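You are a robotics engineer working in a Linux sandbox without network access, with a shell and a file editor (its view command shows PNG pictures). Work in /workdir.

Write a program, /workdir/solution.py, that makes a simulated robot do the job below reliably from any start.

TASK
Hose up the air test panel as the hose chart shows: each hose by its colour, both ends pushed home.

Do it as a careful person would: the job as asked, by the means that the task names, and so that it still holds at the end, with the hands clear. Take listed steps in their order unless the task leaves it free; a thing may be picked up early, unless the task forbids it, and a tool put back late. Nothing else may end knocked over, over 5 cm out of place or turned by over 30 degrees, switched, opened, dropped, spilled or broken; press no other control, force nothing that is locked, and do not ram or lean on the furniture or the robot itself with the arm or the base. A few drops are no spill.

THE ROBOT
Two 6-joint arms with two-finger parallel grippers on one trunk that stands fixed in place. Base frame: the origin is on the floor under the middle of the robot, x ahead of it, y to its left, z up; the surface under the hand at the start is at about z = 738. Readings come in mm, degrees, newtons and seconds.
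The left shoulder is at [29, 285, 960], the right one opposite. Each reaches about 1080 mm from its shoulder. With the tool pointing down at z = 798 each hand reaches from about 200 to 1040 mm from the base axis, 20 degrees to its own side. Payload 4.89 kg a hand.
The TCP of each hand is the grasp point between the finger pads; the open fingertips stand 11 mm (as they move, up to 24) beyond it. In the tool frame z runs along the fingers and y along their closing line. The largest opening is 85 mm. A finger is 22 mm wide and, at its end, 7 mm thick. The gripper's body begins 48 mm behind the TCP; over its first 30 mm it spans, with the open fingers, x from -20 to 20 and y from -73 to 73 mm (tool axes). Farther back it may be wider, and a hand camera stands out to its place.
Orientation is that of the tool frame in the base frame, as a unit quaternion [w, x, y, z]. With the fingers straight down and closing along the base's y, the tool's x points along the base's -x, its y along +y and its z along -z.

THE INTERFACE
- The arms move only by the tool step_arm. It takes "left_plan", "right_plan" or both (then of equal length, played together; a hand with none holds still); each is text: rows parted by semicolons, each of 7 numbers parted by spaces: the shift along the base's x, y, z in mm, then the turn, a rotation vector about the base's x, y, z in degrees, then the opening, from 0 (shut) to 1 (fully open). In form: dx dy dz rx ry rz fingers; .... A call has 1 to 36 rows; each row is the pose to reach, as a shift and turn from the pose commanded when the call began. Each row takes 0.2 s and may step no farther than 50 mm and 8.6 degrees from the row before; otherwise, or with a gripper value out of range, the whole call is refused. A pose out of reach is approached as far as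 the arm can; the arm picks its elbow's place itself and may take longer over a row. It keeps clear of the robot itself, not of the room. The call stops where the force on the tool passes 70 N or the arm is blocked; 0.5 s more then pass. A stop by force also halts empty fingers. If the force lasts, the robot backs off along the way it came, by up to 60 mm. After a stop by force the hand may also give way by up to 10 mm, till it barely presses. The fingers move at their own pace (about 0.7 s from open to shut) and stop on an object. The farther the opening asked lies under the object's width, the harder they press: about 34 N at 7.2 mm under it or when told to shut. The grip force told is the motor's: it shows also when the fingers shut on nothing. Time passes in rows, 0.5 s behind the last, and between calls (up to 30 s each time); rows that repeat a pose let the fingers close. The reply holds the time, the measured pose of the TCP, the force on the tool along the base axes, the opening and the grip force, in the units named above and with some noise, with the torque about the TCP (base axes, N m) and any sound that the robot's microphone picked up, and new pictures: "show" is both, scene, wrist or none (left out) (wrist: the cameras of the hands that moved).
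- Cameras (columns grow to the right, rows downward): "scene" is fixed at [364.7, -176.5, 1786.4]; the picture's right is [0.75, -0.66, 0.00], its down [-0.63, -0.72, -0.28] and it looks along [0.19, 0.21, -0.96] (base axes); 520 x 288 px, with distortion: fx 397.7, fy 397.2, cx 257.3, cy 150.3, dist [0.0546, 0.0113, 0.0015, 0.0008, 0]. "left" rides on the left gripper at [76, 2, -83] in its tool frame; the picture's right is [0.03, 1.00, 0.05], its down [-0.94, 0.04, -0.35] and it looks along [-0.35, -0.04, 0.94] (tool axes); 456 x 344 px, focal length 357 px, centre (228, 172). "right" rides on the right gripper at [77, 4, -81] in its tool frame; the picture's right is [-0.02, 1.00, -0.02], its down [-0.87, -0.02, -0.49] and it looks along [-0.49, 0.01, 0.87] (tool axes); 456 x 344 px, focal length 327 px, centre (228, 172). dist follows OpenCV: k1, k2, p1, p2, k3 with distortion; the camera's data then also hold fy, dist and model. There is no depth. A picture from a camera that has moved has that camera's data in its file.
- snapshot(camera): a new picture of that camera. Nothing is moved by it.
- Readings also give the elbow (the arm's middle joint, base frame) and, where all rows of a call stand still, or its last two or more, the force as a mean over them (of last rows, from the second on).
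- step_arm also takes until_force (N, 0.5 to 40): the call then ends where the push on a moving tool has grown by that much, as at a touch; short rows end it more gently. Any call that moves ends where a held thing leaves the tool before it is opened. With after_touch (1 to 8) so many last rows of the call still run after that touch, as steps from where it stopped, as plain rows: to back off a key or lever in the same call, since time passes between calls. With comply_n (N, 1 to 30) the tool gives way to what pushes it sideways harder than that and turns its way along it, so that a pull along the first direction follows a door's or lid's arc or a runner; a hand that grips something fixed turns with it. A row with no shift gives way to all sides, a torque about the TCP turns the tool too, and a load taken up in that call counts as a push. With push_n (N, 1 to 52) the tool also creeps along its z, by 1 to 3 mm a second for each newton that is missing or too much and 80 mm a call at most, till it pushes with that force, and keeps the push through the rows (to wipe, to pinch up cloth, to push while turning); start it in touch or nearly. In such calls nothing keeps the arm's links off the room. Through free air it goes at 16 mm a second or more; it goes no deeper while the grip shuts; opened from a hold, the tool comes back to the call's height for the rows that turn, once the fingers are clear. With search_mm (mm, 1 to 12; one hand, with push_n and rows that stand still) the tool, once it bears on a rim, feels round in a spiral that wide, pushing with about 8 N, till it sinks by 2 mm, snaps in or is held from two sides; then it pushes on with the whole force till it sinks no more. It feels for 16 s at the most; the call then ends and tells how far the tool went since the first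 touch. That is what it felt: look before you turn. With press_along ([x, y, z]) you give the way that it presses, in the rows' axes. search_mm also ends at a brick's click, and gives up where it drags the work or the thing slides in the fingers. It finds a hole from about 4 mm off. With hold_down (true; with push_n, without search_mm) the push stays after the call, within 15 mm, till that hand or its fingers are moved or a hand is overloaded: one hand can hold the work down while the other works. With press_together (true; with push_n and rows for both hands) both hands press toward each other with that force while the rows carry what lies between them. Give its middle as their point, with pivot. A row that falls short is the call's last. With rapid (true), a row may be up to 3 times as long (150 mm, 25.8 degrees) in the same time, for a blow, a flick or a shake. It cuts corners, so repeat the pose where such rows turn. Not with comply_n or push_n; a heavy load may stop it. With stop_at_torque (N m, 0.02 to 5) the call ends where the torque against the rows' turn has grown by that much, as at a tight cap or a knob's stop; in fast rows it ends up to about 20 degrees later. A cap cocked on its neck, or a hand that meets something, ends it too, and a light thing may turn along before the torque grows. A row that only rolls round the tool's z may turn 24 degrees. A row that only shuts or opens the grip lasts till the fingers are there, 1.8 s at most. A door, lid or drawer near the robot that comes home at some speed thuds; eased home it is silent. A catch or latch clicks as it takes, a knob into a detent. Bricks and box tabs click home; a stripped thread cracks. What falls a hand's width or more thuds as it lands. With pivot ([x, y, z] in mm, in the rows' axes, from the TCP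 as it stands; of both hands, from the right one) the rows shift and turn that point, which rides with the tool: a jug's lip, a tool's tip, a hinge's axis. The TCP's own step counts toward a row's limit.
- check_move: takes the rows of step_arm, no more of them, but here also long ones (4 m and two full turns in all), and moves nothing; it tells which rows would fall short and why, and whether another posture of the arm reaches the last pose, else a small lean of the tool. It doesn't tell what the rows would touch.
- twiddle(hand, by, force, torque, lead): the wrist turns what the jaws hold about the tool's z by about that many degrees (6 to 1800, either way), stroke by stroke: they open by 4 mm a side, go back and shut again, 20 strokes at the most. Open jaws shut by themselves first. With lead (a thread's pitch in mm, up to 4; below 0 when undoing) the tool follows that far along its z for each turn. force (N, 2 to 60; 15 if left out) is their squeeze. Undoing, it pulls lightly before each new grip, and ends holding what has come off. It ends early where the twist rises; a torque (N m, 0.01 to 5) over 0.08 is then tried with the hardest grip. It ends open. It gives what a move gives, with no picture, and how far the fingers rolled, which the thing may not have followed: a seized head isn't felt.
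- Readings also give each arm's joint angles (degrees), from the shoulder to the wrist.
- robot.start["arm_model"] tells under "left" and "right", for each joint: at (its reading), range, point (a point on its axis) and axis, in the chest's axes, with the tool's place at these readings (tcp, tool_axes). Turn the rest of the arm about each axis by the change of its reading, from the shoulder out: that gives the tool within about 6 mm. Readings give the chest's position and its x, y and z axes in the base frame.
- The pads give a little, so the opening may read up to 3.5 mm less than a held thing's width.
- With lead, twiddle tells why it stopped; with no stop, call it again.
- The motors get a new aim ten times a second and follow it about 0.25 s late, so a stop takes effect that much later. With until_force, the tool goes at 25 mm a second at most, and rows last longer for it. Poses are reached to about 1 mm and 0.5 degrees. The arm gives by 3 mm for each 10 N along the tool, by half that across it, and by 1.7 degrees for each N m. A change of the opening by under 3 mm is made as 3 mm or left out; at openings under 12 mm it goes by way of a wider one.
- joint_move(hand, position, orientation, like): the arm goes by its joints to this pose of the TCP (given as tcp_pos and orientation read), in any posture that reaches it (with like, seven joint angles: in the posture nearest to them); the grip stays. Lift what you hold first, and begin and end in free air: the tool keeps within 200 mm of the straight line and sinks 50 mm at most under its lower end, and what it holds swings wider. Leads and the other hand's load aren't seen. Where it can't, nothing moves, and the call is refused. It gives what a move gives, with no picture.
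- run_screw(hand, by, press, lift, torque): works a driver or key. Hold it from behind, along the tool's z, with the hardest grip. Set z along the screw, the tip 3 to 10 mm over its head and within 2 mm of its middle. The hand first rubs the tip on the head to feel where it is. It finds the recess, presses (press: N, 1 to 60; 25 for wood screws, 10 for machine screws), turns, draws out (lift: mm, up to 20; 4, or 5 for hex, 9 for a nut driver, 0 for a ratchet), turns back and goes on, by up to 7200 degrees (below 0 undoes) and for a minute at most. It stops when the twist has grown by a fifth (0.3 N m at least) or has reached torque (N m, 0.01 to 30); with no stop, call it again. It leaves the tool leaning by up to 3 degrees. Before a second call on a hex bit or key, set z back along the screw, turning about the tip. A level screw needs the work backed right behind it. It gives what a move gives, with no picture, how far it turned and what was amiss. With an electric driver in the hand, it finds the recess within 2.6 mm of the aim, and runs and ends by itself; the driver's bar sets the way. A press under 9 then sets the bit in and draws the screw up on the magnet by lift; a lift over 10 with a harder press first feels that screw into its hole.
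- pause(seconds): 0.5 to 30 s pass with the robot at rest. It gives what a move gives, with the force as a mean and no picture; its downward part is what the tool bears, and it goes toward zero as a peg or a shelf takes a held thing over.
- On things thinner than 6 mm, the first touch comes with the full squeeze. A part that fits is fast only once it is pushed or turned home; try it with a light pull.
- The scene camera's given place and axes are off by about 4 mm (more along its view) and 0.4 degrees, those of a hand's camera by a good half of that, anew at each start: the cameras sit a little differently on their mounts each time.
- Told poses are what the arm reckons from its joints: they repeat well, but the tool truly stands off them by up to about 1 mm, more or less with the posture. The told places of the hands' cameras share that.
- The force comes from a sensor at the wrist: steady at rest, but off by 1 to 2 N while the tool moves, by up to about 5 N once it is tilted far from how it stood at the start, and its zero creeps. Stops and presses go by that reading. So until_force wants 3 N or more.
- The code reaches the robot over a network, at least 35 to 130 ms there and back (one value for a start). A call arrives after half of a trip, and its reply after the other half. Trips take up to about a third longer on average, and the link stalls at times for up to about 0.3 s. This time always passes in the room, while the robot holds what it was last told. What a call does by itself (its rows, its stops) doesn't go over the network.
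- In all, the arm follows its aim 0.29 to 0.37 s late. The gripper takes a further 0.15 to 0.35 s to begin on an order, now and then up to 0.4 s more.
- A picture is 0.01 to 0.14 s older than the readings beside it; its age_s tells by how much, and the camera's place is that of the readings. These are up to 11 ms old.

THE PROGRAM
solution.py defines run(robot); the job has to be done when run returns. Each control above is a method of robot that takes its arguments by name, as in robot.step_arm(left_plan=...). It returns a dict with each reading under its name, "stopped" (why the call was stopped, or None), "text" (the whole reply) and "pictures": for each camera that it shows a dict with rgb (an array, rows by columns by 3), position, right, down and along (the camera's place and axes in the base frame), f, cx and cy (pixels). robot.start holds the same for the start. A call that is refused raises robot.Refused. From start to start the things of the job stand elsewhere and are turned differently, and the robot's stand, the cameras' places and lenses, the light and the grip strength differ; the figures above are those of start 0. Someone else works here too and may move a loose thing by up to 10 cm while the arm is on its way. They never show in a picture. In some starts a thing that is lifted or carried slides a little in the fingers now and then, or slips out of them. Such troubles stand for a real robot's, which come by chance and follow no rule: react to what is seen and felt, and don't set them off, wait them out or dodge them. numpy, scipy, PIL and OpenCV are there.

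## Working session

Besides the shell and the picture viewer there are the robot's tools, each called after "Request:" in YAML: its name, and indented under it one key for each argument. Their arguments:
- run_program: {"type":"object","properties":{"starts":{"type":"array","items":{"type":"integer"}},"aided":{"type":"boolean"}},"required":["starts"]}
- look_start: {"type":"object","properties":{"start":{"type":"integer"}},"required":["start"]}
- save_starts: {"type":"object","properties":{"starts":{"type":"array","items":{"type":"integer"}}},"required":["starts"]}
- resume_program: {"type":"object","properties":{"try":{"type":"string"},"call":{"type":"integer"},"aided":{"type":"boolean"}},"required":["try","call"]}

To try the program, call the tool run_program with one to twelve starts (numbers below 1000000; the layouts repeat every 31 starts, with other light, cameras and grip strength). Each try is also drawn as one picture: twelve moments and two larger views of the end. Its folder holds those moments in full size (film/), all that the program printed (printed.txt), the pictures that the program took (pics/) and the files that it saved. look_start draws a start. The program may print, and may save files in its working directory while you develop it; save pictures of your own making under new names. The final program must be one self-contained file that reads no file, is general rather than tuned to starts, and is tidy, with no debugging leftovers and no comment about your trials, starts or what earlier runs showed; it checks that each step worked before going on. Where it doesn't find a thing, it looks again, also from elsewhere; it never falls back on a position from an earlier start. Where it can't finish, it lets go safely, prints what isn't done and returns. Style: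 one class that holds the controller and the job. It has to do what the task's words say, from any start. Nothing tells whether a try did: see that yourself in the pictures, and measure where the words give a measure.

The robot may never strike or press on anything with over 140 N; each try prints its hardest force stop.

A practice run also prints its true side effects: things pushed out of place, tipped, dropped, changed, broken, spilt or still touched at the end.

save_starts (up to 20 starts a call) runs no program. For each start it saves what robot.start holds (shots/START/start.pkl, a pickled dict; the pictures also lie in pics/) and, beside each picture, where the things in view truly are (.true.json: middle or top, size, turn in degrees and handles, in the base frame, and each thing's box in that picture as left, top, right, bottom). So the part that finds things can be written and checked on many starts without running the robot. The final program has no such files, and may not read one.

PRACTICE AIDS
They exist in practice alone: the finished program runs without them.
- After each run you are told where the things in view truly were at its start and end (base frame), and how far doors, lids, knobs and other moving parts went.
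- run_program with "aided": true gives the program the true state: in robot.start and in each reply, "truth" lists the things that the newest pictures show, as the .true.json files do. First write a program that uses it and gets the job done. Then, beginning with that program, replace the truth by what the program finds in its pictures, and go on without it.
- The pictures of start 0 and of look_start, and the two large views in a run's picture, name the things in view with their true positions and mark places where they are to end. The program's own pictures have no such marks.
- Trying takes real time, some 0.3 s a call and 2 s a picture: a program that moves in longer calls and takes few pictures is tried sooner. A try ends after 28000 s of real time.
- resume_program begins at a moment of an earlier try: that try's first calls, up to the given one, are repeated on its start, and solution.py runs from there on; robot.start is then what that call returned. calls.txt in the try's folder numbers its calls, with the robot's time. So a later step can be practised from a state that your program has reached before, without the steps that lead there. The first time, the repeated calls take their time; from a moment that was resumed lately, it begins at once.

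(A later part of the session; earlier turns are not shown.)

View /workdir/dev/wr.png

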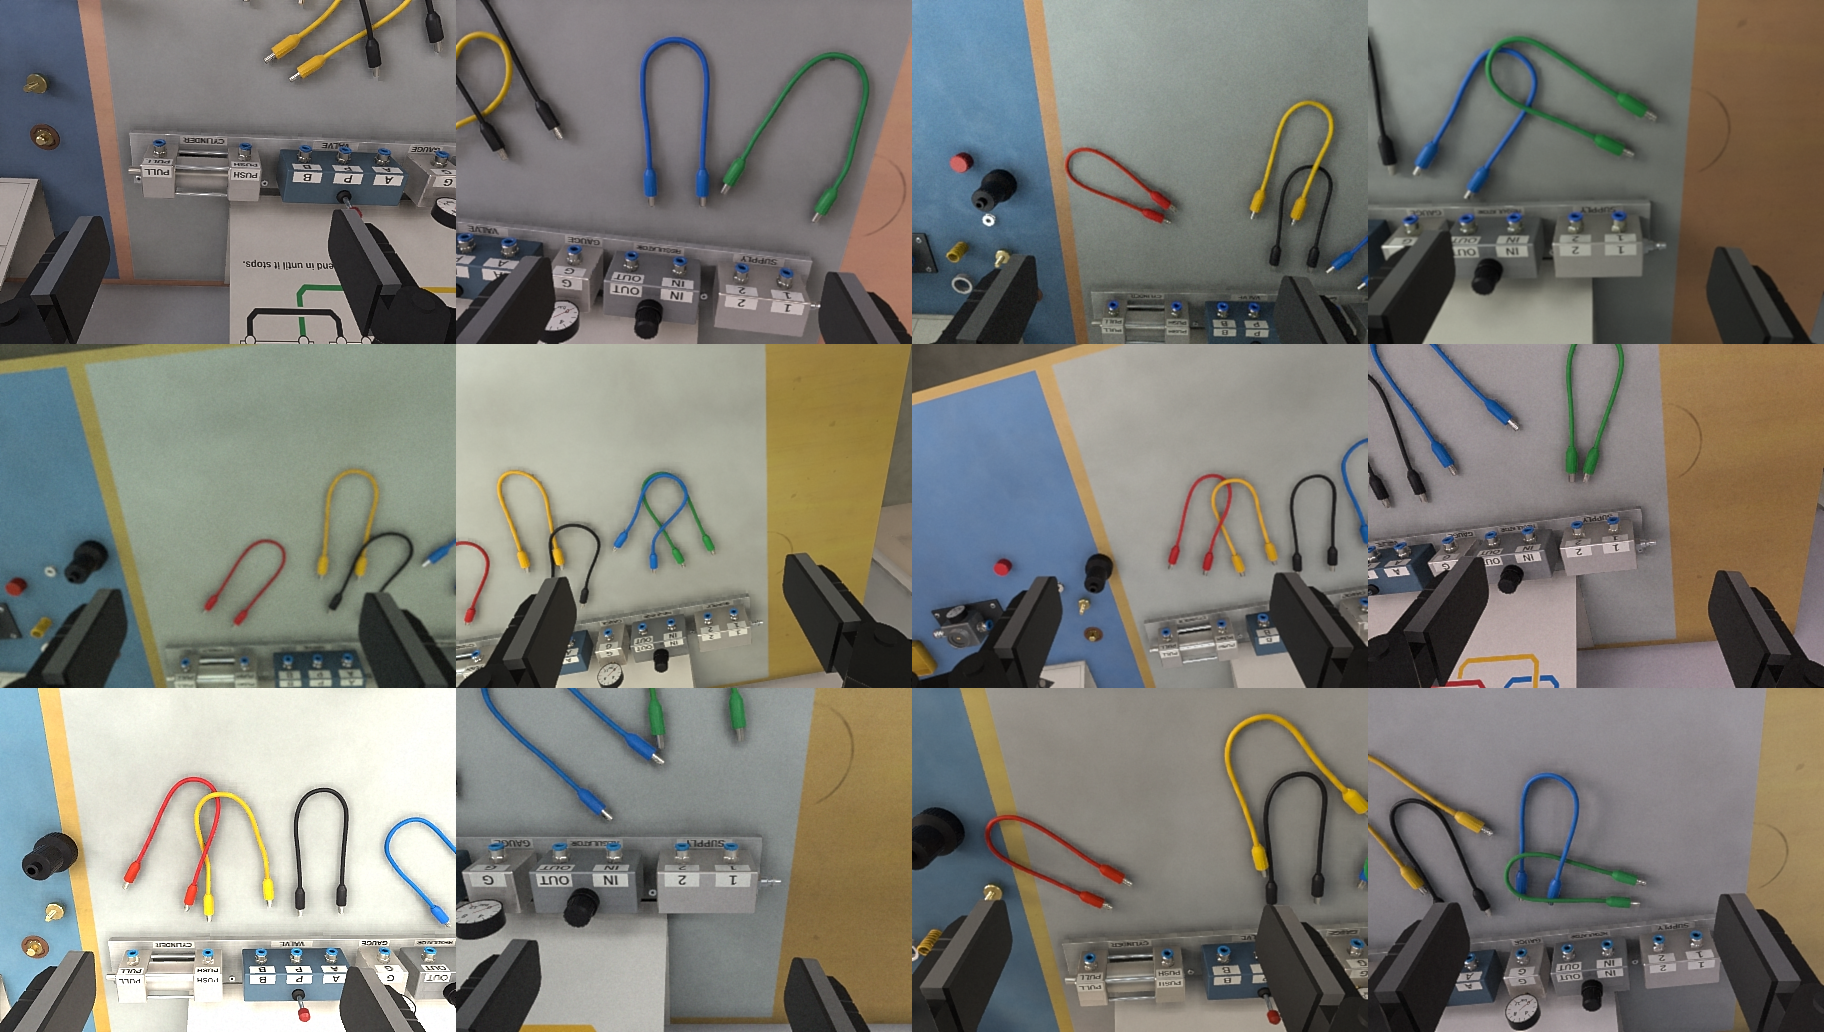

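```bash
cd /workdir && python3 -c "
import json,pickle
for i in range(12):
    d=pickle.load(open(f'shots/{i}/start.pkl','rb'));P=d['pictures']
    print('==',i,d['left_tcp_pos'],d['right_tcp_pos'],d['left_orientation'],d['chest position'],P['left']['f'],P['right']['f'],P['left'].get('dist'),P['right'].get('dist'),P['left']['along'],P['right']['along'],P['scene']['position'],P['scene']['f'],P['scene']['rgb'].shape,P['left']['rgb'].shape)
    t=json.load(open(f'shots/{i}/pics/000_scene.true.json'))
    for th in t['things']:
        if 'plug' in th['name']: print('  ',th['name'][:3],th['centre'],th.get('size'),th.get('yaw'),th.get('tilt'),th.get('foot_top_z'))
"
```

```text
== 0 [574.5, 165.6, 1041.3] [621.3, -245.5, 1063.2] [0.0, 0.0, 1.0, 0.0] [0.1, -0.1, 960.0] 357.0 327.3 None None [ 0.3516 -0.0376 -0.9354] [ 0.4869  0.0133 -0.8734] [ 364.7 -176.5 1786.4] 397.7 (288, 520, 3) (344, 456, 3)
   gre [678.0, 315.0, 746.0] [14.0, 14.0, 46.0] -111.0 90 [738.0, 753.0]
   gre [647.0, 208.0, 746.0] [14.0, 14.0, 46.0] -115.0 90 [738.0, 753.0]
   blu [662.0, 175.0, 746.0] [14.0, 14.0, 46.0] -88.0 90 [738.0, 753.0]
   blu [664.0, 115.0, 746.0] [14.0, 14.0, 46.0] -88.0 90 [738.0, 753.0]
   bla [590.0, 5.0, 746.0] [14.0, 14.0, 46.0] -63.0 90 [738.0, 754.0]
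   bla [616.0, -61.0, 747.0] [14.0, 14.0, 46.0] -68.0 86 [737.0, 756.0]
   yel [627.0, -141.0, 747.0] [14.0, 14.0, 46.0] -146.0 85 [736.0, 757.0]
   yel [604.0, -173.0, 746.0] [14.0, 14.0, 46.0] -146.0 90 [738.0, 754.0]
   red [534.0, -153.0, 746.0] [14.0, 14.0, 46.0] -94.0 90 [738.0, 753.0]
   red [531.0, -213.0, 746.0] [14.0, 14.0, 46.0] -93.0 90 [738.0, 753.0]
== 1 [660.7, 260.8, 1046.1] [505.5, -241.3, 1126.0] [0.0, 0.0, 1.0, 0.0] [0.1, -0.0, 960.0] 363.4 340.5 None None [ 0.4184  0.0107 -0.9082] [ 0.3907 -0.0356 -0.9198] [ 216.7  606.6 1384.4] 401.7 (288, 520, 3) (344, 456, 3)
   gre [682.0, 308.0, 740.0] [15.0, 15.0, 50.0] -27.0 90 [732.0, 748.0]
   gre [729.0, 287.0, 740.0] [15.0, 15.0, 50.0] -23.0 88 [731.0, 749.0]
   blu [786.0, 124.0, 740.0] [15.0, 15.0, 50.0] -123.0 90 [732.0, 748.0]
   blu [759.0, 66.0, 740.0] [15.0, 15.0, 50.0] -124.0 90 [732.0, 748.0]
   bla [757.0, 24.0, 740.0] [15.0, 15.0, 50.0] -87.0 90 [732.0, 748.0]
   bla [760.0, -36.0, 740.0] [15.0, 15.0, 50.0] -87.0 90 [732.0, 748.0]
   yel [670.0, -20.0, 741.0] [15.0, 15.0, 50.0] -95.0 87 [731.0, 750.0]
   yel [663.0, -83.0, 740.0] [15.0, 15.0, 50.0] -98.0 90 [732.0, 748.0]
   red [670.0, -225.0, 740.0] [15.0, 15.0, 50.0] -36.0 90 [732.0, 748.0]
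   red [698.0, -234.0, 740.0] [15.0, 15.0, 50.0] -21.0 90 [732.0, 748.0]
== 2 [528.5, 186.2, 1116.5] [523.5, -201.1, 1116.0] [0.001, 0.0, 1.0, 0.0] [0.1, 0.0, 960.1] 296.7 323.5 None None [ 0.4528  0.0455 -0.8904] [ 0.4185 -0.06   -0.9062] [ 460.5  571.7 1542.9] 364.6 (288, 520, 3) (344, 456, 3)
   gre [743.0, 249.0, 752.0] [14.0, 14.0, 45.0] -69.0 90 [745.0, 759.0]
   gre [764.0, 193.0, 752.0] [14.0, 14.0, 45.0] -69.0 90 [745.0, 759.0]
   blu [770.0, 146.0, 752.0] [14.0, 14.0, 45.0] -94.0 85 [743.0, 761.0]
   blu [718.0, 93.0, 752.0] [14.0, 14.0, 45.0] -127.0 87 [744.0, 761.0]
   bla [834.0, 7.0, 753.0] [14.0, 14.0, 45.0] -110.0 93 [744.0, 761.0]
   bla [813.0, -50.0, 752.0] [14.0, 14.0, 45.0] -109.0 90 [744.0, 760.0]
   yel [741.0, -16.0, 752.0] [14.0, 14.0, 45.0] -91.0 90 [745.0, 759.0]
   yel [740.0, -76.0, 752.0] [14.0, 14.0, 45.0] -91.0 90 [745.0, 759.0]
   red [851.0, -211.0, 752.0] [14.0, 14.0, 45.0] -122.0 90 [745.0, 759.0]
   red [819.0, -262.0, 752.0] [14.0, 14.0, 45.0] -122.0 90 [745.0, 759.0]
== 3 [679.7, 296.9, 1071.5] [552.0, -284.4, 1125.2] [0.0, -0.001, 1.0, 0.0] [0.2, 0.1, 960.0] 306.3 297.5 None None [ 0.455  -0.0251 -0.8902] [ 0.414  -0.0556 -0.9086] [ 592.4 -538.3 1639.5] 373.9 (288, 520, 3) (344, 456, 3)
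   gre [733.0, 275.0, 747.0] [16.0, 16.0, 50.0] -105.0 90 [739.0, 755.0]
   gre [733.0, 250.0, 747.0] [16.0, 16.0, 50.0] -90.0 90 [739.0, 755.0]
   blu [672.0, 161.0, 747.0] [16.0, 16.0, 50.0] -41.0 90 [739.0, 755.0]
   blu [733.0, 74.0, 747.0] [16.0, 16.0, 50.0] -63.0 90 [739.0, 755.0]
   bla [777.0, 25.0, 747.0] [16.0, 16.0, 50.0] -79.0 90 [739.0, 755.0]
   bla [789.0, -34.0, 747.0] [16.0, 16.0, 50.0] -79.0 90 [739.0, 755.0]
   yel [764.0, -83.0, 747.0] [16.0, 16.0, 50.0] -68.0 90 [739.0, 755.0]
   yel [787.0, -138.0, 747.0] [16.0, 16.0, 50.0] -67.0 90 [739.0, 755.0]
   red [782.0, -195.0, 748.0] [16.0, 16.0, 50.0] -98.0 87 [737.0, 758.0]
   red [768.0, -257.0, 747.0] [16.0, 16.0, 50.0] -104.0 90 [739.0, 755.0]
== 4 [667.4, 255.1, 1026.6] [533.7, -171.1, 1106.0] [0.001, 0.0, 1.0, 0.001] [0.0, 0.0, 960.0] 352.2 352.9 None None [ 0.3917  0.0331 -0.9195] [ 0.3508  0.0452 -0.9353] [ 321.9   63.8 1783.3] 316.8 (288, 520, 3) (344, 456, 3)
   gre [589.0, 309.0, 737.0] [14.0, 14.0, 45.0] -74.0 90 [730.0, 744.0]
   gre [602.0, 230.0, 737.0] [14.0, 14.0, 45.0] -78.0 90 [730.0, 744.0]
   blu [627.0, 219.0, 737.0] [14.0, 14.0, 45.0] -32.0 90 [730.0, 744.0]
   blu [689.0, 168.0, 737.0] [14.0, 14.0, 45.0] -41.0 90 [730.0, 744.0]
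   bla [671.0, 13.0, 737.0] [14.0, 14.0, 45.0] -81.0 90 [730.0, 744.0]
   bla [680.0, -46.0, 737.0] [14.0, 14.0, 45.0] -81.0 90 [730.0, 744.0]
   yel [668.0, -94.0, 737.0] [14.0, 14.0, 45.0] -79.0 90 [730.0, 745.0]
   yel [699.0, -178.0, 737.0] [14.0, 14.0, 45.0] -85.0 89 [730.0, 745.0]
   red [684.0, -206.0, 738.0] [14.0, 14.0, 45.0] -103.0 85 [729.0, 748.0]
   red [656.0, -289.0, 737.0] [14.0, 14.0, 45.0] -115.0 90 [730.0, 745.0]
== 5 [502.4, 248.2, 1059.7] [536.8, -161.3, 1050.9] [0.0, -0.001, 1.0, 0.0] [0.1, 0.1, 960.0] 345.5 346.4 None None [ 0.4995 -0.0239 -0.866 ] [ 0.493   0.0164 -0.8699] [ 402.1 -183.7 1770. ] 379.8 (288, 520, 3) (344, 456, 3)
   gre [720.0, 277.0, 752.0] [15.0, 15.0, 48.0] 170.0 87 [743.0, 762.0]
   gre [681.0, 286.0, 753.0] [15.0, 15.0, 48.0] 160.0 93 [743.0, 763.0]
   blu [698.0, 183.0, 753.0] [15.0, 15.0, 48.0] -109.0 82 [741.0, 765.0]
   blu [687.0, 140.0, 752.0] [15.0, 15.0, 48.0] -99.0 90 [743.0, 761.0]
   bla [713.0, 82.0, 752.0] [15.0, 15.0, 48.0] -77.0 90 [744.0, 759.0]
   bla [726.0, 23.0, 752.0] [15.0, 15.0, 48.0] -77.0 90 [744.0, 759.0]
   yel [594.0, 96.0, 752.0] [15.0, 15.0, 48.0] -36.0 90 [744.0, 759.0]
   yel [673.0, -2.0, 752.0] [15.0, 15.0, 48.0] -68.0 90 [744.0, 759.0]
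   red [699.0, -185.0, 752.0] [15.0, 15.0, 48.0] -33.0 90 [744.0, 759.0]
   red [740.0, -213.0, 752.0] [15.0, 15.0, 48.0] -27.0 90 [744.0, 759.0]
== 6 [556.8, 333.3, 1134.6] [619.4, -232.4, 1065.8] [0.0, 0.0, 1.0, 0.0] [0.0, -0.0, 960.0] 302.7 292.1 None None [ 0.3584 -0.0178 -0.9334] [ 0.4144  0.021  -0.9099] [ 335.7  -24.7 1783.3] 339.6 (288, 520, 3) (344, 456, 3)
   gre [650.0, 357.0, 756.0] [14.0, 14.0, 46.0] -103.0 90 [748.0, 763.0]
   gre [629.0, 283.0, 756.0] [14.0, 14.0, 46.0] -110.0 87 [747.0, 765.0]
   blu [708.0, 254.0, 756.0] [14.0, 14.0, 46.0] -117.0 90 [748.0, 763.0]
   blu [596.0, 152.0, 756.0] [14.0, 14.0, 46.0] 165.0 92 [748.0, 765.0]
   bla [649.0, 90.0, 755.0] [14.0, 14.0, 46.0] -30.0 90 [748.0, 763.0]
   bla [727.0, 33.0, 755.0] [14.0, 14.0, 46.0] -56.0 90 [748.0, 763.0]
   yel [747.0, -52.0, 756.0] [14.0, 14.0, 46.0] -96.0 93 [747.0, 765.0]
   yel [743.0, -73.0, 755.0] [14.0, 14.0, 46.0] -76.0 90 [748.0, 763.0]
   red [641.0, -81.0, 755.0] [14.0, 14.0, 46.0] -100.0 90 [748.0, 763.0]
   red [644.0, -102.0, 755.0] [14.0, 14.0, 46.0] -82.0 90 [748.0, 763.0]
== 7 [585.5, 297.1, 1038.7] [620.0, -279.8, 1135.6] [0.0, 0.0, 1.0, 0.0] [-0.0, -0.1, 960.1] 331.4 335.7 None None [ 0.3672 -0.0468 -0.929 ] [ 0.5016  0.034  -0.8644] [ 402.7 -794.9 1235.4] 379.9 (288, 520, 3) (344, 456, 3)
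   gre [610.0, 304.0, 752.0] [14.0, 14.0, 44.0] -51.0 90 [745.0, 759.0]
   gre [653.0, 252.0, 752.0] [14.0, 14.0, 44.0] -44.0 90 [745.0, 759.0]
   blu [591.0, 125.0, 752.0] [14.0, 14.0, 44.0] -89.0 90 [745.0, 759.0]
   blu [591.0, 65.0, 752.0] [14.0, 14.0, 44.0] -89.0 90 [745.0, 759.0]
   bla [693.0, 50.0, 752.0] [14.0, 14.0, 44.0] -71.0 90 [745.0, 759.0]
   bla [713.0, -7.0, 752.0] [14.0, 14.0, 44.0] -71.0 90 [745.0, 759.0]
   yel [631.0, -90.0, 752.0] [14.0, 14.0, 44.0] -28.0 90 [745.0, 759.0]
   yel [701.0, -137.0, 752.0] [14.0, 14.0, 44.0] -42.0 90 [745.0, 759.0]
   red [686.0, -197.0, 753.0] [14.0, 14.0, 44.0] -82.0 87 [744.0, 761.0]
   red [667.0, -329.0, 752.0] [14.0, 14.0, 44.0] -116.0 90 [745.0, 759.0]
== 8 [557.7, 247.7, 1087.4] [527.7, -189.1, 1129.4] [0.001, -0.001, 1.0, 0.0] [-0.1, 0.1, 959.9] 306.0 309.5 None None [ 0.3603 -0.0321 -0.9323] [ 0.4092  0.0576 -0.9107] [  41.  -609.3 1298.5] 393.7 (288, 520, 3) (344, 456, 3)
   gre [663.0, 317.0, 755.0] [14.0, 14.0, 46.0] -151.0 90 [748.0, 763.0]
   gre [613.0, 289.0, 755.0] [14.0, 14.0, 46.0] -128.0 90 [748.0, 763.0]
   blu [650.0, 190.0, 755.0] [14.0, 14.0, 46.0] -71.0 90 [748.0, 763.0]
   blu [670.0, 128.0, 755.0] [14.0, 14.0, 46.0] -71.0 90 [748.0, 763.0]
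   bla [600.0, 48.0, 755.0] [14.0, 14.0, 46.0] -50.0 90 [748.0, 763.0]
   bla [636.0, 10.0, 755.0] [14.0, 14.0, 46.0] -46.0 90 [748.0, 763.0]
   yel [657.0, -82.0, 756.0] [14.0, 14.0, 46.0] -101.0 89 [747.0, 764.0]
   yel [589.0, -165.0, 755.0] [14.0, 14.0, 46.0] -137.0 90 [748.0, 763.0]
   red [647.0, -196.0, 755.0] [14.0, 14.0, 46.0] -56.0 90 [748.0, 763.0]
   red [684.0, -252.0, 755.0] [14.0, 14.0, 46.0] -55.0 90 [748.0, 763.0]
== 9 [563.4, 274.3, 1130.4] [556.6, -205.1, 1040.1] [0.0, 0.001, 1.0, -0.001] [0.1, 0.2, 960.1] 351.2 307.1 None None [ 0.3766  0.0408 -0.9255] [ 0.3892 -0.0515 -0.9198] [ 492.7 -288.2 1756.1] 386.0 (288, 520, 3) (344, 456, 3)
   gre [735.0, 242.0, 741.0] [14.0, 14.0, 46.0] -91.0 90 [734.0, 748.0]
   gre [649.0, 163.0, 741.0] [14.0, 14.0, 46.0] -147.0 90 [734.0, 748.0]
   blu [717.0, 146.0, 741.0] [14.0, 14.0, 46.0] -31.0 90 [734.0, 748.0]
   blu [750.0, 128.0, 741.0] [14.0, 14.0, 46.0] -14.0 88 [733.0, 749.0]
   bla [800.0, 111.0, 742.0] [14.0, 14.0, 46.0] -55.0 95 [733.0, 752.0]
   bla [828.0, -5.0, 742.0] [14.0, 14.0, 46.0] -91.0 95 [733.0, 751.0]
   yel [718.0, -117.0, 741.0] [14.0, 14.0, 46.0] -33.0 90 [733.0, 749.0]
   yel [753.0, -130.0, 741.0] [14.0, 14.0, 46.0] -21.0 87 [732.0, 751.0]
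   red [788.0, -226.0, 742.0] [14.0, 14.0, 46.0] 115.0 80 [730.0, 755.0]
   red [801.0, -249.0, 742.0] [14.0, 14.0, 46.0] 66.0 95 [730.0, 754.0]
== 10 [566.8, 242.3, 1122.6] [572.1, -199.0, 1127.4] [0.0, 0.0, 1.0, 0.0] [-0.1, 0.1, 960.0] 297.2 362.4 None None [ 4.955e-01 -1.000e-04 -8.687e-01] [ 0.4693  0.0395 -0.8822] [ 390.  -755.7 1367.3] 361.6 (288, 520, 3) (344, 456, 3)
   gre [624.0, 268.0, 740.0] [15.0, 15.0, 50.0] -52.0 90 [733.0, 748.0]
   gre [663.0, 218.0, 740.0] [15.0, 15.0, 50.0] -52.0 90 [733.0, 748.0]
   blu [626.0, 141.0, 741.0] [15.0, 15.0, 50.0] -114.0 88 [732.0, 750.0]
   blu [602.0, 84.0, 740.0] [15.0, 15.0, 50.0] -115.0 90 [732.0, 749.0]
   bla [668.0, 30.0, 740.0] [15.0, 15.0, 50.0] -116.0 90 [733.0, 748.0]
   bla [642.0, -24.0, 740.0] [15.0, 15.0, 50.0] -116.0 90 [733.0, 748.0]
   yel [656.0, -63.0, 740.0] [15.0, 15.0, 50.0] -101.0 90 [733.0, 748.0]
   yel [654.0, -101.0, 740.0] [15.0, 15.0, 50.0] -89.0 90 [733.0, 748.0]
   red [579.0, -245.0, 740.0] [15.0, 15.0, 50.0] -106.0 90 [733.0, 748.0]
   red [577.0, -268.0, 740.0] [15.0, 15.0, 50.0] -90.0 90 [733.0, 748.0]
== 11 [560.1, 265.2, 1028.8] [632.9, -311.9, 1063.9] [0.0, 0.0, 1.0, 0.0] [0.2, -0.1, 960.0] 311.8 306.3 None None [ 0.3547  0.0719 -0.9322] [ 0.5014  0.0551 -0.8634] [ 450.1  199.  1753. ] 349.1 (288, 520, 3) (344, 456, 3)
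   gre [878.0, 215.0, 741.0] [14.0, 14.0, 44.0] 162.0 90 [735.0, 748.0]
   gre [842.0, 227.0, 741.0] [14.0, 14.0, 44.0] 173.0 90 [735.0, 748.0]
   blu [859.0, 135.0, 741.0] [14.0, 14.0, 44.0] -122.0 90 [735.0, 748.0]
   blu [828.0, 84.0, 741.0] [14.0, 14.0, 44.0] -121.0 90 [735.0, 748.0]
   bla [760.0, 52.0, 741.0] [14.0, 14.0, 44.0] -84.0 90 [735.0, 748.0]
   bla [763.0, -20.0, 741.0] [14.0, 14.0, 44.0] -91.0 90 [735.0, 748.0]
   yel [797.0, -13.0, 741.0] [14.0, 14.0, 44.0] -110.0 90 [735.0, 748.0]
   yel [782.0, -89.0, 741.0] [14.0, 14.0, 44.0] -95.0 90 [735.0, 748.0]
   red [739.0, -289.0, 741.0] [14.0, 14.0, 44.0] -140.0 90 [735.0, 748.0]
   red [701.0, -328.0, 741.0] [14.0, 14.0, 44.0] -137.0 90 [735.0, 748.0]
```

Request:
look_start:
  start: 1

```text
clock: 0.0
left_tcp_pos: [660.7, 260.8, 1046.1]
left_orientation: [0.0, 0.0, 1.0, 0.0]
left_force: [0.0, 0.0, 0.0]
left_torque: [0.0, 0.0, 0.0]
left_gripper_width: 85.3
left_grasp_force: 0.0
left_joint angles: [2.4, 16.8, 0.0, 84.7, 101.6, 90.0, 2.4]
left_elbow: [183.0, 408.0, 1367.1]
right_tcp_pos: [505.5, -241.3, 1126.0]
right_orientation: [-0.001, 0.001, 1.0, 0.0]
right_force: [0.0, 0.0, 0.0]
right_torque: [0.0, 0.0, 0.0]
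right_gripper_width: 85.3
right_grasp_force: 0.1
right_joint angles: [5.7, -4.1, 0.0, 96.4, 92.3, 90.0, 5.7]
right_elbow: [29.1, -416.0, 1384.1]
chest position: [0.1, -0.0, 960.0]
chest axes: [[1.0, 0.0, 0.0], [0.0, 1.0, 0.0], [0.0, 0.0, 1.0]]
pictures: runs/002_start1/pics/000_scene.png, runs/002_start1/pics/000_right.png, runs/002_start1/pics/000_left.png
```

```bash
cd /workdir && cat > solution.py << 'EOF'
import numpy as np, pickle
from scipy.spatial.transform import Rotation as Rot

def Rq(q): return Rot.from_quat([q[1],q[2],q[3],q[0]])
DOWN=Rq([0,0,1,0])
class C:
    def __init__(s,robot):
        s.r=robot; s.last=robot.start; s.log=[]
        s.cmd={h:(np.array(robot.start[h+'_tcp_pos']),Rq(robot.start[h+'_orientation'])) for h in('left','right')}
    def go(s,h,p,R,g=1,show='wrist'):
        p0,R0=s.cmd[h]; d=np.array(p)-p0; w=np.degrees((R*R0.inv()).as_rotvec())
        n=int(max(1,np.ceil(np.linalg.norm(d)/40),np.ceil(np.linalg.norm(w)/8)))
        rows=';'.join(' '.join('%.3f'%v for v in [*(d*i/n),*(w*i/n),g]) for i in list(range(1,n+1))+[n,n])
        o=s.r.step_arm(**{h+'_plan':rows},show=show)
        s.cmd[h]=(np.array(p,float),R); s.last=o; s.log.append(o)
        print(o['text']); print()
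        return o
def run(robot):
    c=C(robot)
    print(robot.start.get('truth'))
    def T(pitch,yaw=0): return Rot.from_euler('z',yaw,degrees=True)*Rot.from_euler('y',-pitch,degrees=True)*DOWN
    c.go('right',[500,-400,1050],DOWN)
    c.go('left',[600,0,1050],T(20))
    c.go('left',[700,0,950],T(40))
    c.go('left',[600,0,850],T(40))
    c.go('left',[680,150,830],T(40))
    c.go('left',[690,150,810],T(20))
    c.go('left',[690,150,800],T(0))
    c.go('left',[690,0,800],T(0))
    c.go('left',[700,-100,800],T(30))
    c.go('left',[700,-100,950],T(0))
    c.go('left',[780,150,900],T(-20))
    c.go('left',[780,0,900],T(-20))
    c.go('left',[780,-150,900],T(-20))
    c.go('left',[600,300,1050],T(0),show='both')
    c.go('right',[720,-280,820],T(30))
    c.go('right',[720,-280,790],T(0),show='both')
    pickle.dump(c.log,open('log.pkl','wb'))
EOF
```

```text
(no output)
```

Request:
run_program:
  starts: [0]
  aided: true

```text
start 0: the program ran to its end; ended at 32 s after 16 calls; force stops 0; side effects: none; picture: runs/003_start0/film.png
truly, at the start (base frame, mm): green air hose middle [573.0, 293.0, 743.0]; green hose plug middle [678.0, 315.0, 746.0], turned -111.0 degrees; green hose plug middle [647.0, 208.0, 746.0], turned -115.0 degrees; blue air hose middle [566.0, 141.0, 743.0]; blue hose plug middle [662.0, 175.0, 746.0], turned -88.0 degrees; blue hose plug middle [664.0, 115.0, 746.0], turned -88.0 degrees; black air hose middle [515.0, -68.0, 746.0]; black hose plug middle [590.0, 5.0, 746.0], turned -63.0 degrees; black hose plug middle [616.0, -61.0, 747.0], turned -68.0 degrees; yellow air hose middle [557.0, -82.0, 746.0]; yellow hose plug middle [627.0, -141.0, 747.0], turned -146.0 degrees; yellow hose plug middle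 [604.0, -173.0, 746.0], turned -146.0 degrees; red air hose middle [436.0, -177.0, 743.0]; red hose plug middle [534.0, -153.0, 746.0], turned -94.0 degrees; red hose plug middle [531.0, -213.0, 746.0], turned -93.0 degrees; black regulator bonnet middle [513.0, -420.0, 778.0], turned -145.0 degrees
truly, at the end (base frame, mm): green air hose middle [573.0, 293.0, 743.0]; green hose plug middle [678.0, 315.0, 746.0], turned -111.0 degrees; green hose plug middle [647.0, 208.0, 746.0], turned -115.0 degrees; blue air hose middle [566.0, 141.0, 743.0]; blue hose plug middle [662.0, 175.0, 746.0], turned -88.0 degrees; blue hose plug middle [664.0, 115.0, 746.0], turned -88.0 degrees; black air hose middle [515.0, -68.0, 746.0]; black hose plug middle [590.0, 5.0, 746.0], turned -63.0 degrees; black hose plug middle [616.0, -61.0, 747.0], turned -68.0 degrees; yellow air hose middle [557.0, -82.0, 746.0]; yellow hose plug middle [627.0, -141.0, 747.0], turned -146.0 degrees; yellow hose plug middle [604.0, -173.0, 746.0], turned -146.0 degrees; red air hose middle [436.0, -177.0, 743.0]; red hose plug middle [534.0, -153.0, 746.0], turned -94.0 degrees; red hose plug middle [531.0, -213.0, 746.0], turned -93.0 degrees; brass spring seat middle [636.0, -465.0, 758.0], turned -97.0 degrees
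t_orientation: [0.003, 0.001, 1.0, -0.002]
left_force: [0.3, 0.6, 0.2]
left_mean force: [-0.05, 0.98, 0.21]
left_torque: [-0.08, 0.03, 0.0]
left_gripper_width: 85.3
left_grasp_force: 0.1
left_joint angles: [-18.9, 5.4, 0.0, 98.2, 103.8, 89.8, -19.0]
left_elbow: [100.0, 425.9, 1383.0]
right_tcp_pos: [500.2, -400.0, 1050.3]
right_orientation: [0.0, 0.0, 1.0, 0.0]
right_force: [-0.1, -0.3, 0.1]
right_mean force: [-0.03, -0.37, 0.13]
right_torque: [0.02, -0.01, 0.01]
right_gripper_width: 85.3
right_grasp_force: 0.1
right_joint angles: [-15.1, -8.4, 0.0, 111.4, 103.0, 90.0, -15.2]
right_elbow: [2.0, -396.9, 1379.8]
left joints allow a turn about the tool's z of: [150.0, -190.0]
chest position: [0.1, -0.1, 960.0]
chest axes: [[1.0, 0.0001, 0.0], [-0.0001, 1.0, 0.0], [0.0, 0.0, 1.0]]

clock: 30.5
left_tcp_pos: [597.4, 461.3, 1049.9]
left_orientation: [0.003, 0.001, 1.0, -0.001]
left_force: [0.1, 0.5, -0.3]
left_mean force: [0.23, 0.35, -0.17]
left_torque: [-0.07, 0.0, -0.02]
left_gripper_width: 85.3
left_grasp_force: 0.1
left_joint angles: [-18.9, 5.4, 0.0, 98.1, 103.7, 89.8, -19.0]
left_elbow: [100.0, 425.9, 1383.0]
right_tcp_pos: [718.1, -280.7, 821.9]
right_orientation: [0.258, 0.002, 0.966, -0.005]
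right_force: [-6.3, -2.4, 3.4]
right_mean force: [-4.76, -2.12, 2.82]
right_torque: [-0.14, -0.14, -0.15]
right_gripper_width: 85.3
right_grasp_force: 0.3
right_joint angles: [0.8, 34.4, 0.0, 112.7, 177.0, 91.0, 0.8]
right_elbow: [299.8, -410.1, 1311.0]
right joints allow a turn about the tool's z of: [170.0, -170.0]
chest position: [-0.1, -0.1, 960.0]
chest axes: [[1.0, 0.0001, 0.0003], [-0.0001, 1.0, 0.0], [-0.0003, 0.0, 1.0]]

clock: 32.4
left_tcp_pos: [595.9, 461.7, 1050.5]
left_orientation: [0.003, 0.001, 1.0, -0.002]
left_force: [0.2, 0.0, -0.2]
left_mean force: [0.22, 0.03, -0.09]
left_torque: [0.0, 0.02, 0.0]
left_gripper_width: 85.3
left_grasp_force: 0.0
left_joint angles: [-18.9, 5.4, 0.0, 98.1, 103.7, 89.8, -19.0]
left_elbow: [100.0, 425.9, 1383.0]
right_tcp_pos: [723.6, -280.8, 820.9]
right_orientation: [0.01, 0.004, 1.0, -0.004]
right_force: [-9.5, -3.8, 65.1]
right_mean force: [-9.37, -3.28, 64.1]
right_torque: [-0.22, 0.12, -0.3]
right_gripper_width: 86.4
right_grasp_force: 3.2
right_joint angles: [0.6, 36.6, 0.0, 91.4, 129.0, 90.5, 1.0]
right_elbow: [313.0, -410.0, 1301.1]
right joints allow a turn about the tool's z of: [170.0, -170.0]
chest position: [-1.6, 0.4, 960.1]
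chest axes: [[1.0, 0.0, 0.0018], [0.0, 1.0, -0.0005], [-0.0018, 0.0005, 1.0]]
```

```bash
cd /workdir && ls -R runs/003_start0 | head -60; cat runs/003_start0/calls.txt | cut -c1-200; python3 -c "
import pickle
L=pickle.load(open('runs/003_start0/log.pkl','rb'))
for o in L:
    print(o['clock'],o['stopped'],o['left_tcp_pos'],o['left_orientation'],o['left_joint angles'],o['left_force'],o['right_tcp_pos'],o['right_force'])
print(L[2]['text']); print(L[2].keys()); print(L[2]['truth'])
"
```

```text
runs/003_start0:
calls.txt
film
film.png
log.pkl
pics
printed.txt
solution.py

runs/003_start0/film:
00_0s.png
01_6s.png
02_6s.png
03_12s.png
04_17s.png
05_17s.png
06_23s.png
07_23s.png
08_28s.png
09_32s.png
10_32s.png
11_32s.png

runs/003_start0/pics:
000_left.json
000_left.png
000_right.json
000_right.png
000_scene.json
000_scene.png
001_right.json
001_right.png
002_left.json
002_left.png
003_left.json
003_left.png
005_left.json
005_left.png
006_left.json
006_left.png
007_left.json
007_left.png
009_left.json
009_left.png
010_left.json
010_left.png
011_left.json
011_left.png
013_left.json
013_left.png
014_left.json
014_left.png
015_left.json
015_left.png
017_left.json
017_left.png
018_left.json
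018_left.png
018_scene.json
018_scene.png
1 2.0 s step_arm
2 4.1 s step_arm
3 6.0 s step_arm
4 7.8 s step_arm
5 9.9 s step_arm
6 11.6 s step_arm
7 13.2 s step_arm
8 15.1 s step_arm
9 16.9 s step_arm
10 18.8 s step_arm
11 21.3 s step_arm
12 23.0 s step_arm
13 23.8 s step_arm
14 27.7 s step_arm
15 30.5 s step_arm
16 32.4 s step_arm
2.0 None [574.4, 165.3, 1041.3] [0.0, 0.0, 1.0, 0.0] [12.8, 10.5, 0.0, 93.4, 104.0, 90.0, 12.8] [0.1, 0.0, 0.2] [499.8, -400.1, 1050.3] [0.4, -0.2, 0.6]
4.1 None [600.0, -0.8, 1050.4] [0.174, -0.002, 0.985, 0.0] [30.2, 18.7, 0.0, 88.4, 124.6, 100.0, 28.8] [0.1, 0.4, -0.1] [500.0, -400.0, 1050.2] [-0.3, -0.4, 0.3]
6.0 None [699.7, -0.2, 950.1] [0.341, 0.0, 0.94, 0.001] [28.9, 33.5, 0.0, 93.8, 163.4, 108.3, 22.9] [-0.1, -0.3, 0.8] [500.2, -399.9, 1050.2] [-0.5, -0.3, 0.6]
7.8 None [599.9, 0.1, 849.8] [0.342, 0.001, 0.94, 0.001] [33.9, 36.3, 0.0, 109.6, 180.7, 111.1, 27.2] [-0.6, -0.2, 0.9] [500.1, -399.9, 1050.3] [-0.2, -0.6, 0.4]
9.9 None [680.0, 149.8, 829.7] [0.342, 0.001, 0.94, 0.001] [15.8, 37.3, 0.0, 114.6, 190.8, 100.1, 12.2] [-0.6, -0.4, 0.6] [500.2, -399.7, 1050.3] [-0.3, -0.4, 0.7]
11.6 None [690.0, 149.9, 810.0] [0.174, 0.001, 0.985, 0.001] [13.7, 35.9, 0.0, 104.1, 159.6, 94.9, 12.8] [0.1, -0.6, 0.6] [500.1, -399.9, 1050.3] [-0.4, -1.0, 0.5]
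13.2 None [689.9, 150.3, 799.9] [0.002, 0.0, 1.0, -0.002] [11.9, 39.0, 0.0, 90.3, 129.6, 89.8, 11.9] [0.6, 0.0, -0.3] [500.1, -400.0, 1050.3] [-0.2, -0.4, 1.0]
15.1 None [689.8, -0.3, 800.3] [0.001, -0.001, 1.0, 0.0] [23.5, 47.2, 0.0, 74.7, 122.0, 90.0, 23.6] [0.5, 0.2, -0.2] [500.1, -400.0, 1050.3] [0.1, -0.7, 0.3]
16.9 None [699.6, -100.2, 800.2] [0.257, 0.0, 0.966, 0.0] [34.5, 51.9, 0.0, 78.7, 155.8, 106.3, 30.9] [0.0, -0.4, 0.9] [500.0, -400.1, 1050.3] [0.0, -0.2, 0.3]
18.8 None [699.6, -100.3, 950.4] [-0.001, 0.0, 1.0, 0.0] [29.8, 49.7, 0.0, 46.5, 96.1, 89.9, 29.7] [-0.2, 0.0, 0.0] [500.1, -400.0, 1050.4] [0.1, -0.3, 0.4]
21.3 None [779.8, 150.0, 900.3] [-0.174, 0.001, 0.985, -0.002] [9.4, 55.8, 0.0, 39.7, 75.8, 86.6, 8.7] [0.3, 0.0, -0.3] [500.0, -400.0, 1050.3] [0.2, -0.9, 0.5]
23.0 None [778.6, 15.6, 900.2] [-0.173, 0.001, 0.985, -0.002] [18.1, 75.0, 0.0, 1.7, 57.9, 83.7, 17.0] [0.4, 0.8, 0.3] [499.9, -400.2, 1050.4] [-0.6, -0.8, 0.6]
23.8 None [777.1, 11.4, 899.6] [-0.172, 0.001, 0.985, -0.002] [18.4, 75.3, 0.0, 1.2, 57.7, 83.6, 17.2] [0.2, 0.8, -0.1] [500.1, -399.9, 1050.3] [-0.3, -1.0, 0.3]
27.7 None [597.1, 461.6, 1049.1] [0.003, 0.001, 1.0, -0.002] [-18.9, 5.4, 0.0, 98.2, 103.8, 89.8, -19.0] [0.3, 0.6, 0.2] [500.2, -400.0, 1050.3] [-0.1, -0.3, 0.1]
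30.5 None [597.4, 461.3, 1049.9] [0.003, 0.001, 1.0, -0.001] [-18.9, 5.4, 0.0, 98.1, 103.7, 89.8, -19.0] [0.1, 0.5, -0.3] [718.1, -280.7, 821.9] [-6.3, -2.4, 3.4]
32.4 None [595.9, 461.7, 1050.5] [0.003, 0.001, 1.0, -0.002] [-18.9, 5.4, 0.0, 98.1, 103.7, 89.8, -19.0] [0.2, 0.0, -0.2] [723.6, -280.8, 820.9] [-9.5, -3.8, 65.1]
clock: 6.0
left_tcp_pos: [699.7, -0.2, 950.1]
left_orientation: [0.341, 0.0, 0.94, 0.001]
left_force: [-0.1, -0.3, 0.8]
left_mean force: [0.48, -0.21, 1.04]
left_torque: [0.02, 0.02, -0.01]
left_gripper_width: 85.3
left_grasp_force: 0.0
left_joint angles: [28.9, 33.5, 0.0, 93.8, 163.4, 108.3, 22.9]
left_elbow: [261.9, 300.2, 1313.8]
right_tcp_pos: [500.2, -399.9, 1050.2]
right_orientation: [0.0, 0.0, 1.0, 0.0]
right_force: [-0.5, -0.3, 0.6]
right_mean force: [-0.37, -0.26, 0.28]
right_torque: [0.05, -0.07, 0.0]
right_gripper_width: 85.3
right_grasp_force: 0.0
right_joint angles: [-15.1, -8.4, 0.0, 111.5, 103.0, 90.0, -15.1]
right_elbow: [1.9, -396.9, 1380.0]
left joints allow a turn about the tool's z of: [190.0, -150.0]
chest position: [0.2, -0.1, 960.0]
chest axes: [[1.0, 0.0, -0.0001], [0.0, 1.0, 0.0], [0.0001, 0.0, 1.0]]
dict_keys(['stopped', 'text', 'clock', 'left_tcp_pos', 'left_orientation', 'left_force', 'left_mean force', 'left_torque', 'left_gripper_width', 'left_grasp_force', 'left_joint angles', 'left_elbow', 'right_tcp_pos', 'right_orientation', 'right_force', 'right_mean force', 'right_torque', 'right_gripper_width', 'right_grasp_force', 'right_joint angles', 'right_elbow', "left joints allow a turn about the tool's z of", 'chest position', 'chest axes', 'truth', 'pictures'])
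[{'name': 'green air hose', 'centre': [573.0, 293.0, 743.0], 'corners': [[518.0, 283.0, 741.0], [627.0, 216.0, 746.0], [658.0, 322.0, 746.0], [532.0, 332.0, 742.0]], 'top_z': 746.0}, {'name': 'green hose plug', 'centre': [647.0, 208.0, 746.0], 'size': [14.0, 14.0, 46.0], 'yaw': -115.0, 'tilt': 90, 'foot_top_z': [738.0, 753.0]}, {'name': 'blue air hose', 'centre': [566.0, 141.0, 743.0], 'corners': [[513.0, 164.0, 741.0], [516.0, 114.0, 741.0], [643.0, 114.0, 746.0], [640.0, 174.0, 746.0]], 'top_z': 746.0}, {'name': 'blue hose plug', 'centre': [662.0, 175.0, 746.0], 'size': [14.0, 14.0, 46.0], 'yaw': -88.0, 'tilt': 90, 'foot_top_z': [738.0, 753.0]}, {'name': 'blue hose plug', 'centre': [664.0, 115.0, 746.0], 'size': [14.0, 14.0, 46.0], 'yaw': -88.0, 'tilt': 90, 'foot_top_z': [738.0, 753.0]}, {'name': 'black air hose', 'centre': [515.0, -68.0, 746.0], 'corners': [[456.0, -72.0, 744.0], [470.0, -109.0, 749.0], [597.0, -69.0, 748.0], [571.0, -5.0, 746.0]], 'top_z': 750.0}, {'name': 'black hose plug', 'centre': [590.0, 5.0, 746.0], 'size': [14.0, 14.0, 46.0], 'yaw': -63.0, 'tilt': 90, 'foot_top_z': [738.0, 754.0]}, {'name': 'black hose plug', 'centre': [616.0, -61.0, 747.0], 'size': [14.0, 14.0, 46.0], 'yaw': -68.0, 'tilt': 86, 'foot_top_z': [737.0, 756.0]}, {'name': 'yellow air hose', 'centre': [557.0, -82.0, 746.0], 'corners': [[503.0, -56.0, 748.0], [592.0, -155.0, 746.0], [615.0, -124.0, 749.0], [530.0, -29.0, 751.0]], 'top_z': 752.0}, {'name': 'yellow hose plug', 'centre': [627.0, -141.0, 747.0], 'size': [14.0, 14.0, 46.0], 'yaw': -146.0, 'tilt': 85, 'foot_top_z': [736.0, 757.0]}, {'name': 'yellow hose plug', 'centre': [604.0, -173.0, 746.0], 'size': [14.0, 14.0, 46.0], 'yaw': -146.0, 'tilt': 90, 'foot_top_z': [738.0, 754.0]}, {'name': 'red air hose', 'centre': [436.0, -177.0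, 743.0], 'corners': [[381.0, -154.0, 742.0], [378.0, -194.0, 742.0], [510.0, -212.0, 746.0], [513.0, -152.0, 746.0]], 'top_z': 746.0}, {'name': 'red hose plug', 'centre': [534.0, -153.0, 746.0], 'size': [14.0, 14.0, 46.0], 'yaw': -94.0, 'tilt': 90, 'foot_top_z': [738.0, 753.0]}, {'name': 'red hose plug', 'centre': [531.0, -213.0, 746.0], 'size': [14.0, 14.0, 46.0], 'yaw': -93.0, 'tilt': 90, 'foot_top_z': [738.0, 753.0]}, {'name': 'hose chart', 'centre': [916.0, -36.0, 869.0], 'size': [414.0, 190.0, 262.0], 'yaw': -94.0, 'tilt': 0, 'foot_top_z': [738.0, 1000.0]}, {'name': 'black regulator bonnet', 'centre': [513.0, -420.0, 778.0], 'size': [53.0, 53.0, 78.0], 'yaw': -145.0, 'tilt': 0, 'foot_top_z': [738.0, 817.0]}]
```

View /workdir/runs/003_start0/film.png

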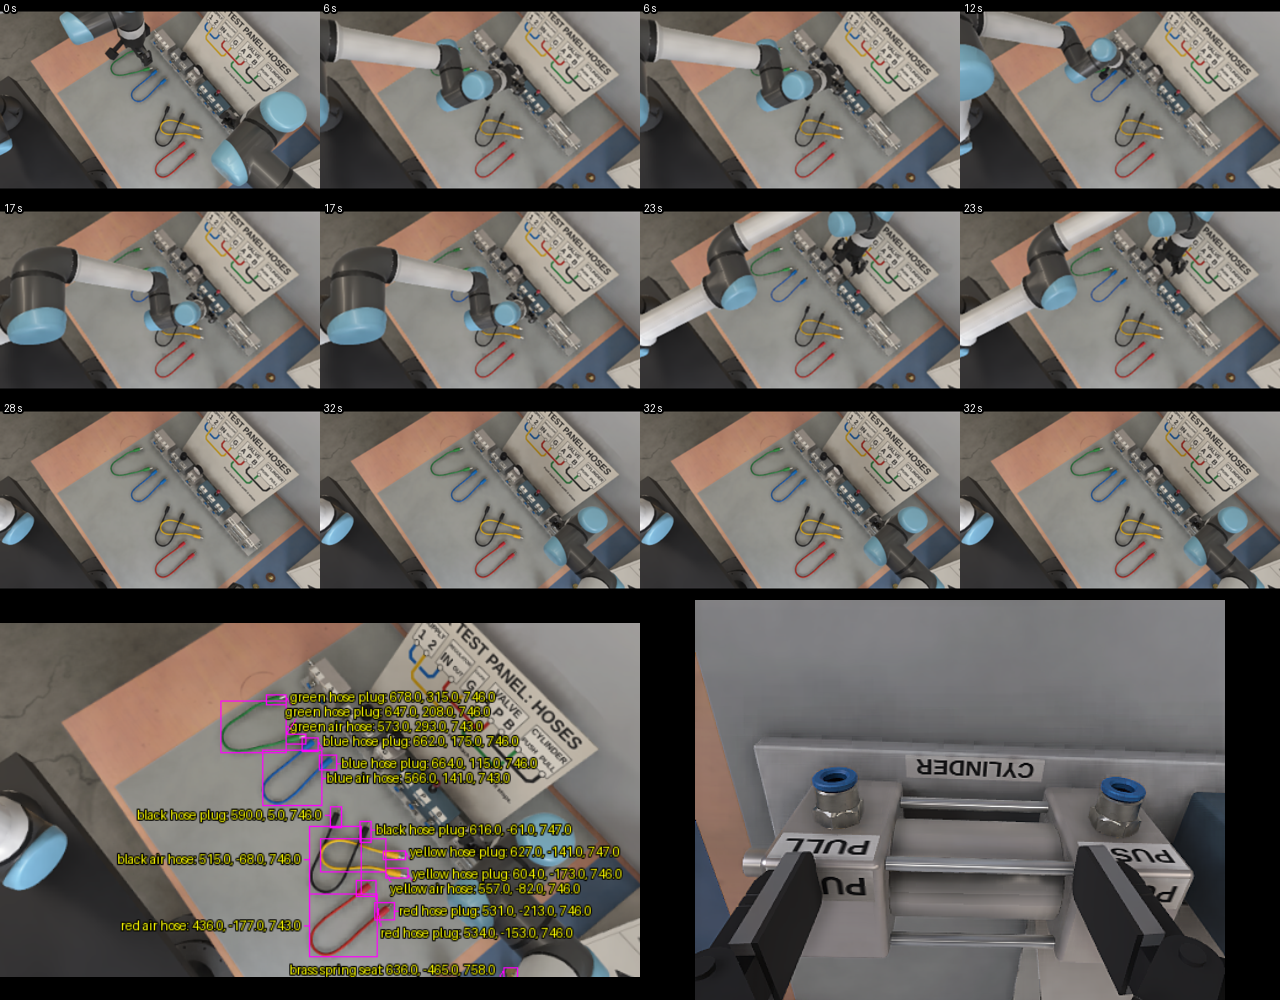

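```bash
cd /workdir && cat > dev/mont.py << 'EOF'
import sys,cv2,numpy as np
def mont(ims,cols,out,scale=1,labels=None):
    ims=[cv2.resize(i,None,fx=scale,fy=scale,interpolation=cv2.INTER_CUBIC if scale>1 else cv2.INTER_AREA) if scale!=1 else i.copy() for i in ims]
    h=max(i.shape[0] for i in ims); w=max(i.shape[1] for i in ims)
    rows=(len(ims)+cols-1)//cols
    M=np.zeros((rows*h,cols*w,3),np.uint8)
    for k,i in enumerate(ims):
        r,c=divmod(k,cols); M[r*h:r*h+i.shape[0],c*w:c*w+i.shape[1]]=i
        if labels:
            cv2.putText(M,str(labels[k]),(c*w+3,r*h+14),0,0.5,(0,0,0),3); cv2.putText(M,str(labels[k]),(c*w+3,r*h+14),0,0.5,(0,255,255),1)
    cv2.imwrite(out,M)
if __name__=='__main__':
    out,cols,scale=sys.argv[1],int(sys.argv[2]),float(sys.argv[3])
    fs=sys.argv[4:]
    mont([cv2.imread(f) for f in fs],cols,out,scale,[f.split('/')[-1][:-4] for f in fs])
EOF
P=runs/003_start0/pics; python3 dev/mont.py dev/a.png 2 2 $P/005_left.png $P/006_left.png $P/007_left.png $P/009_left.png;python3 dev/mont.py dev/b.png 2 2 $P/002_left.png $P/003_left.png $P/010_left.png $P/011_left.png; python3 dev/mont.py dev/c.png 2 2 $P/013_left.png $P/014_left.png $P/015_left.png $P/018_scene.png
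```

```text
(no output)
```

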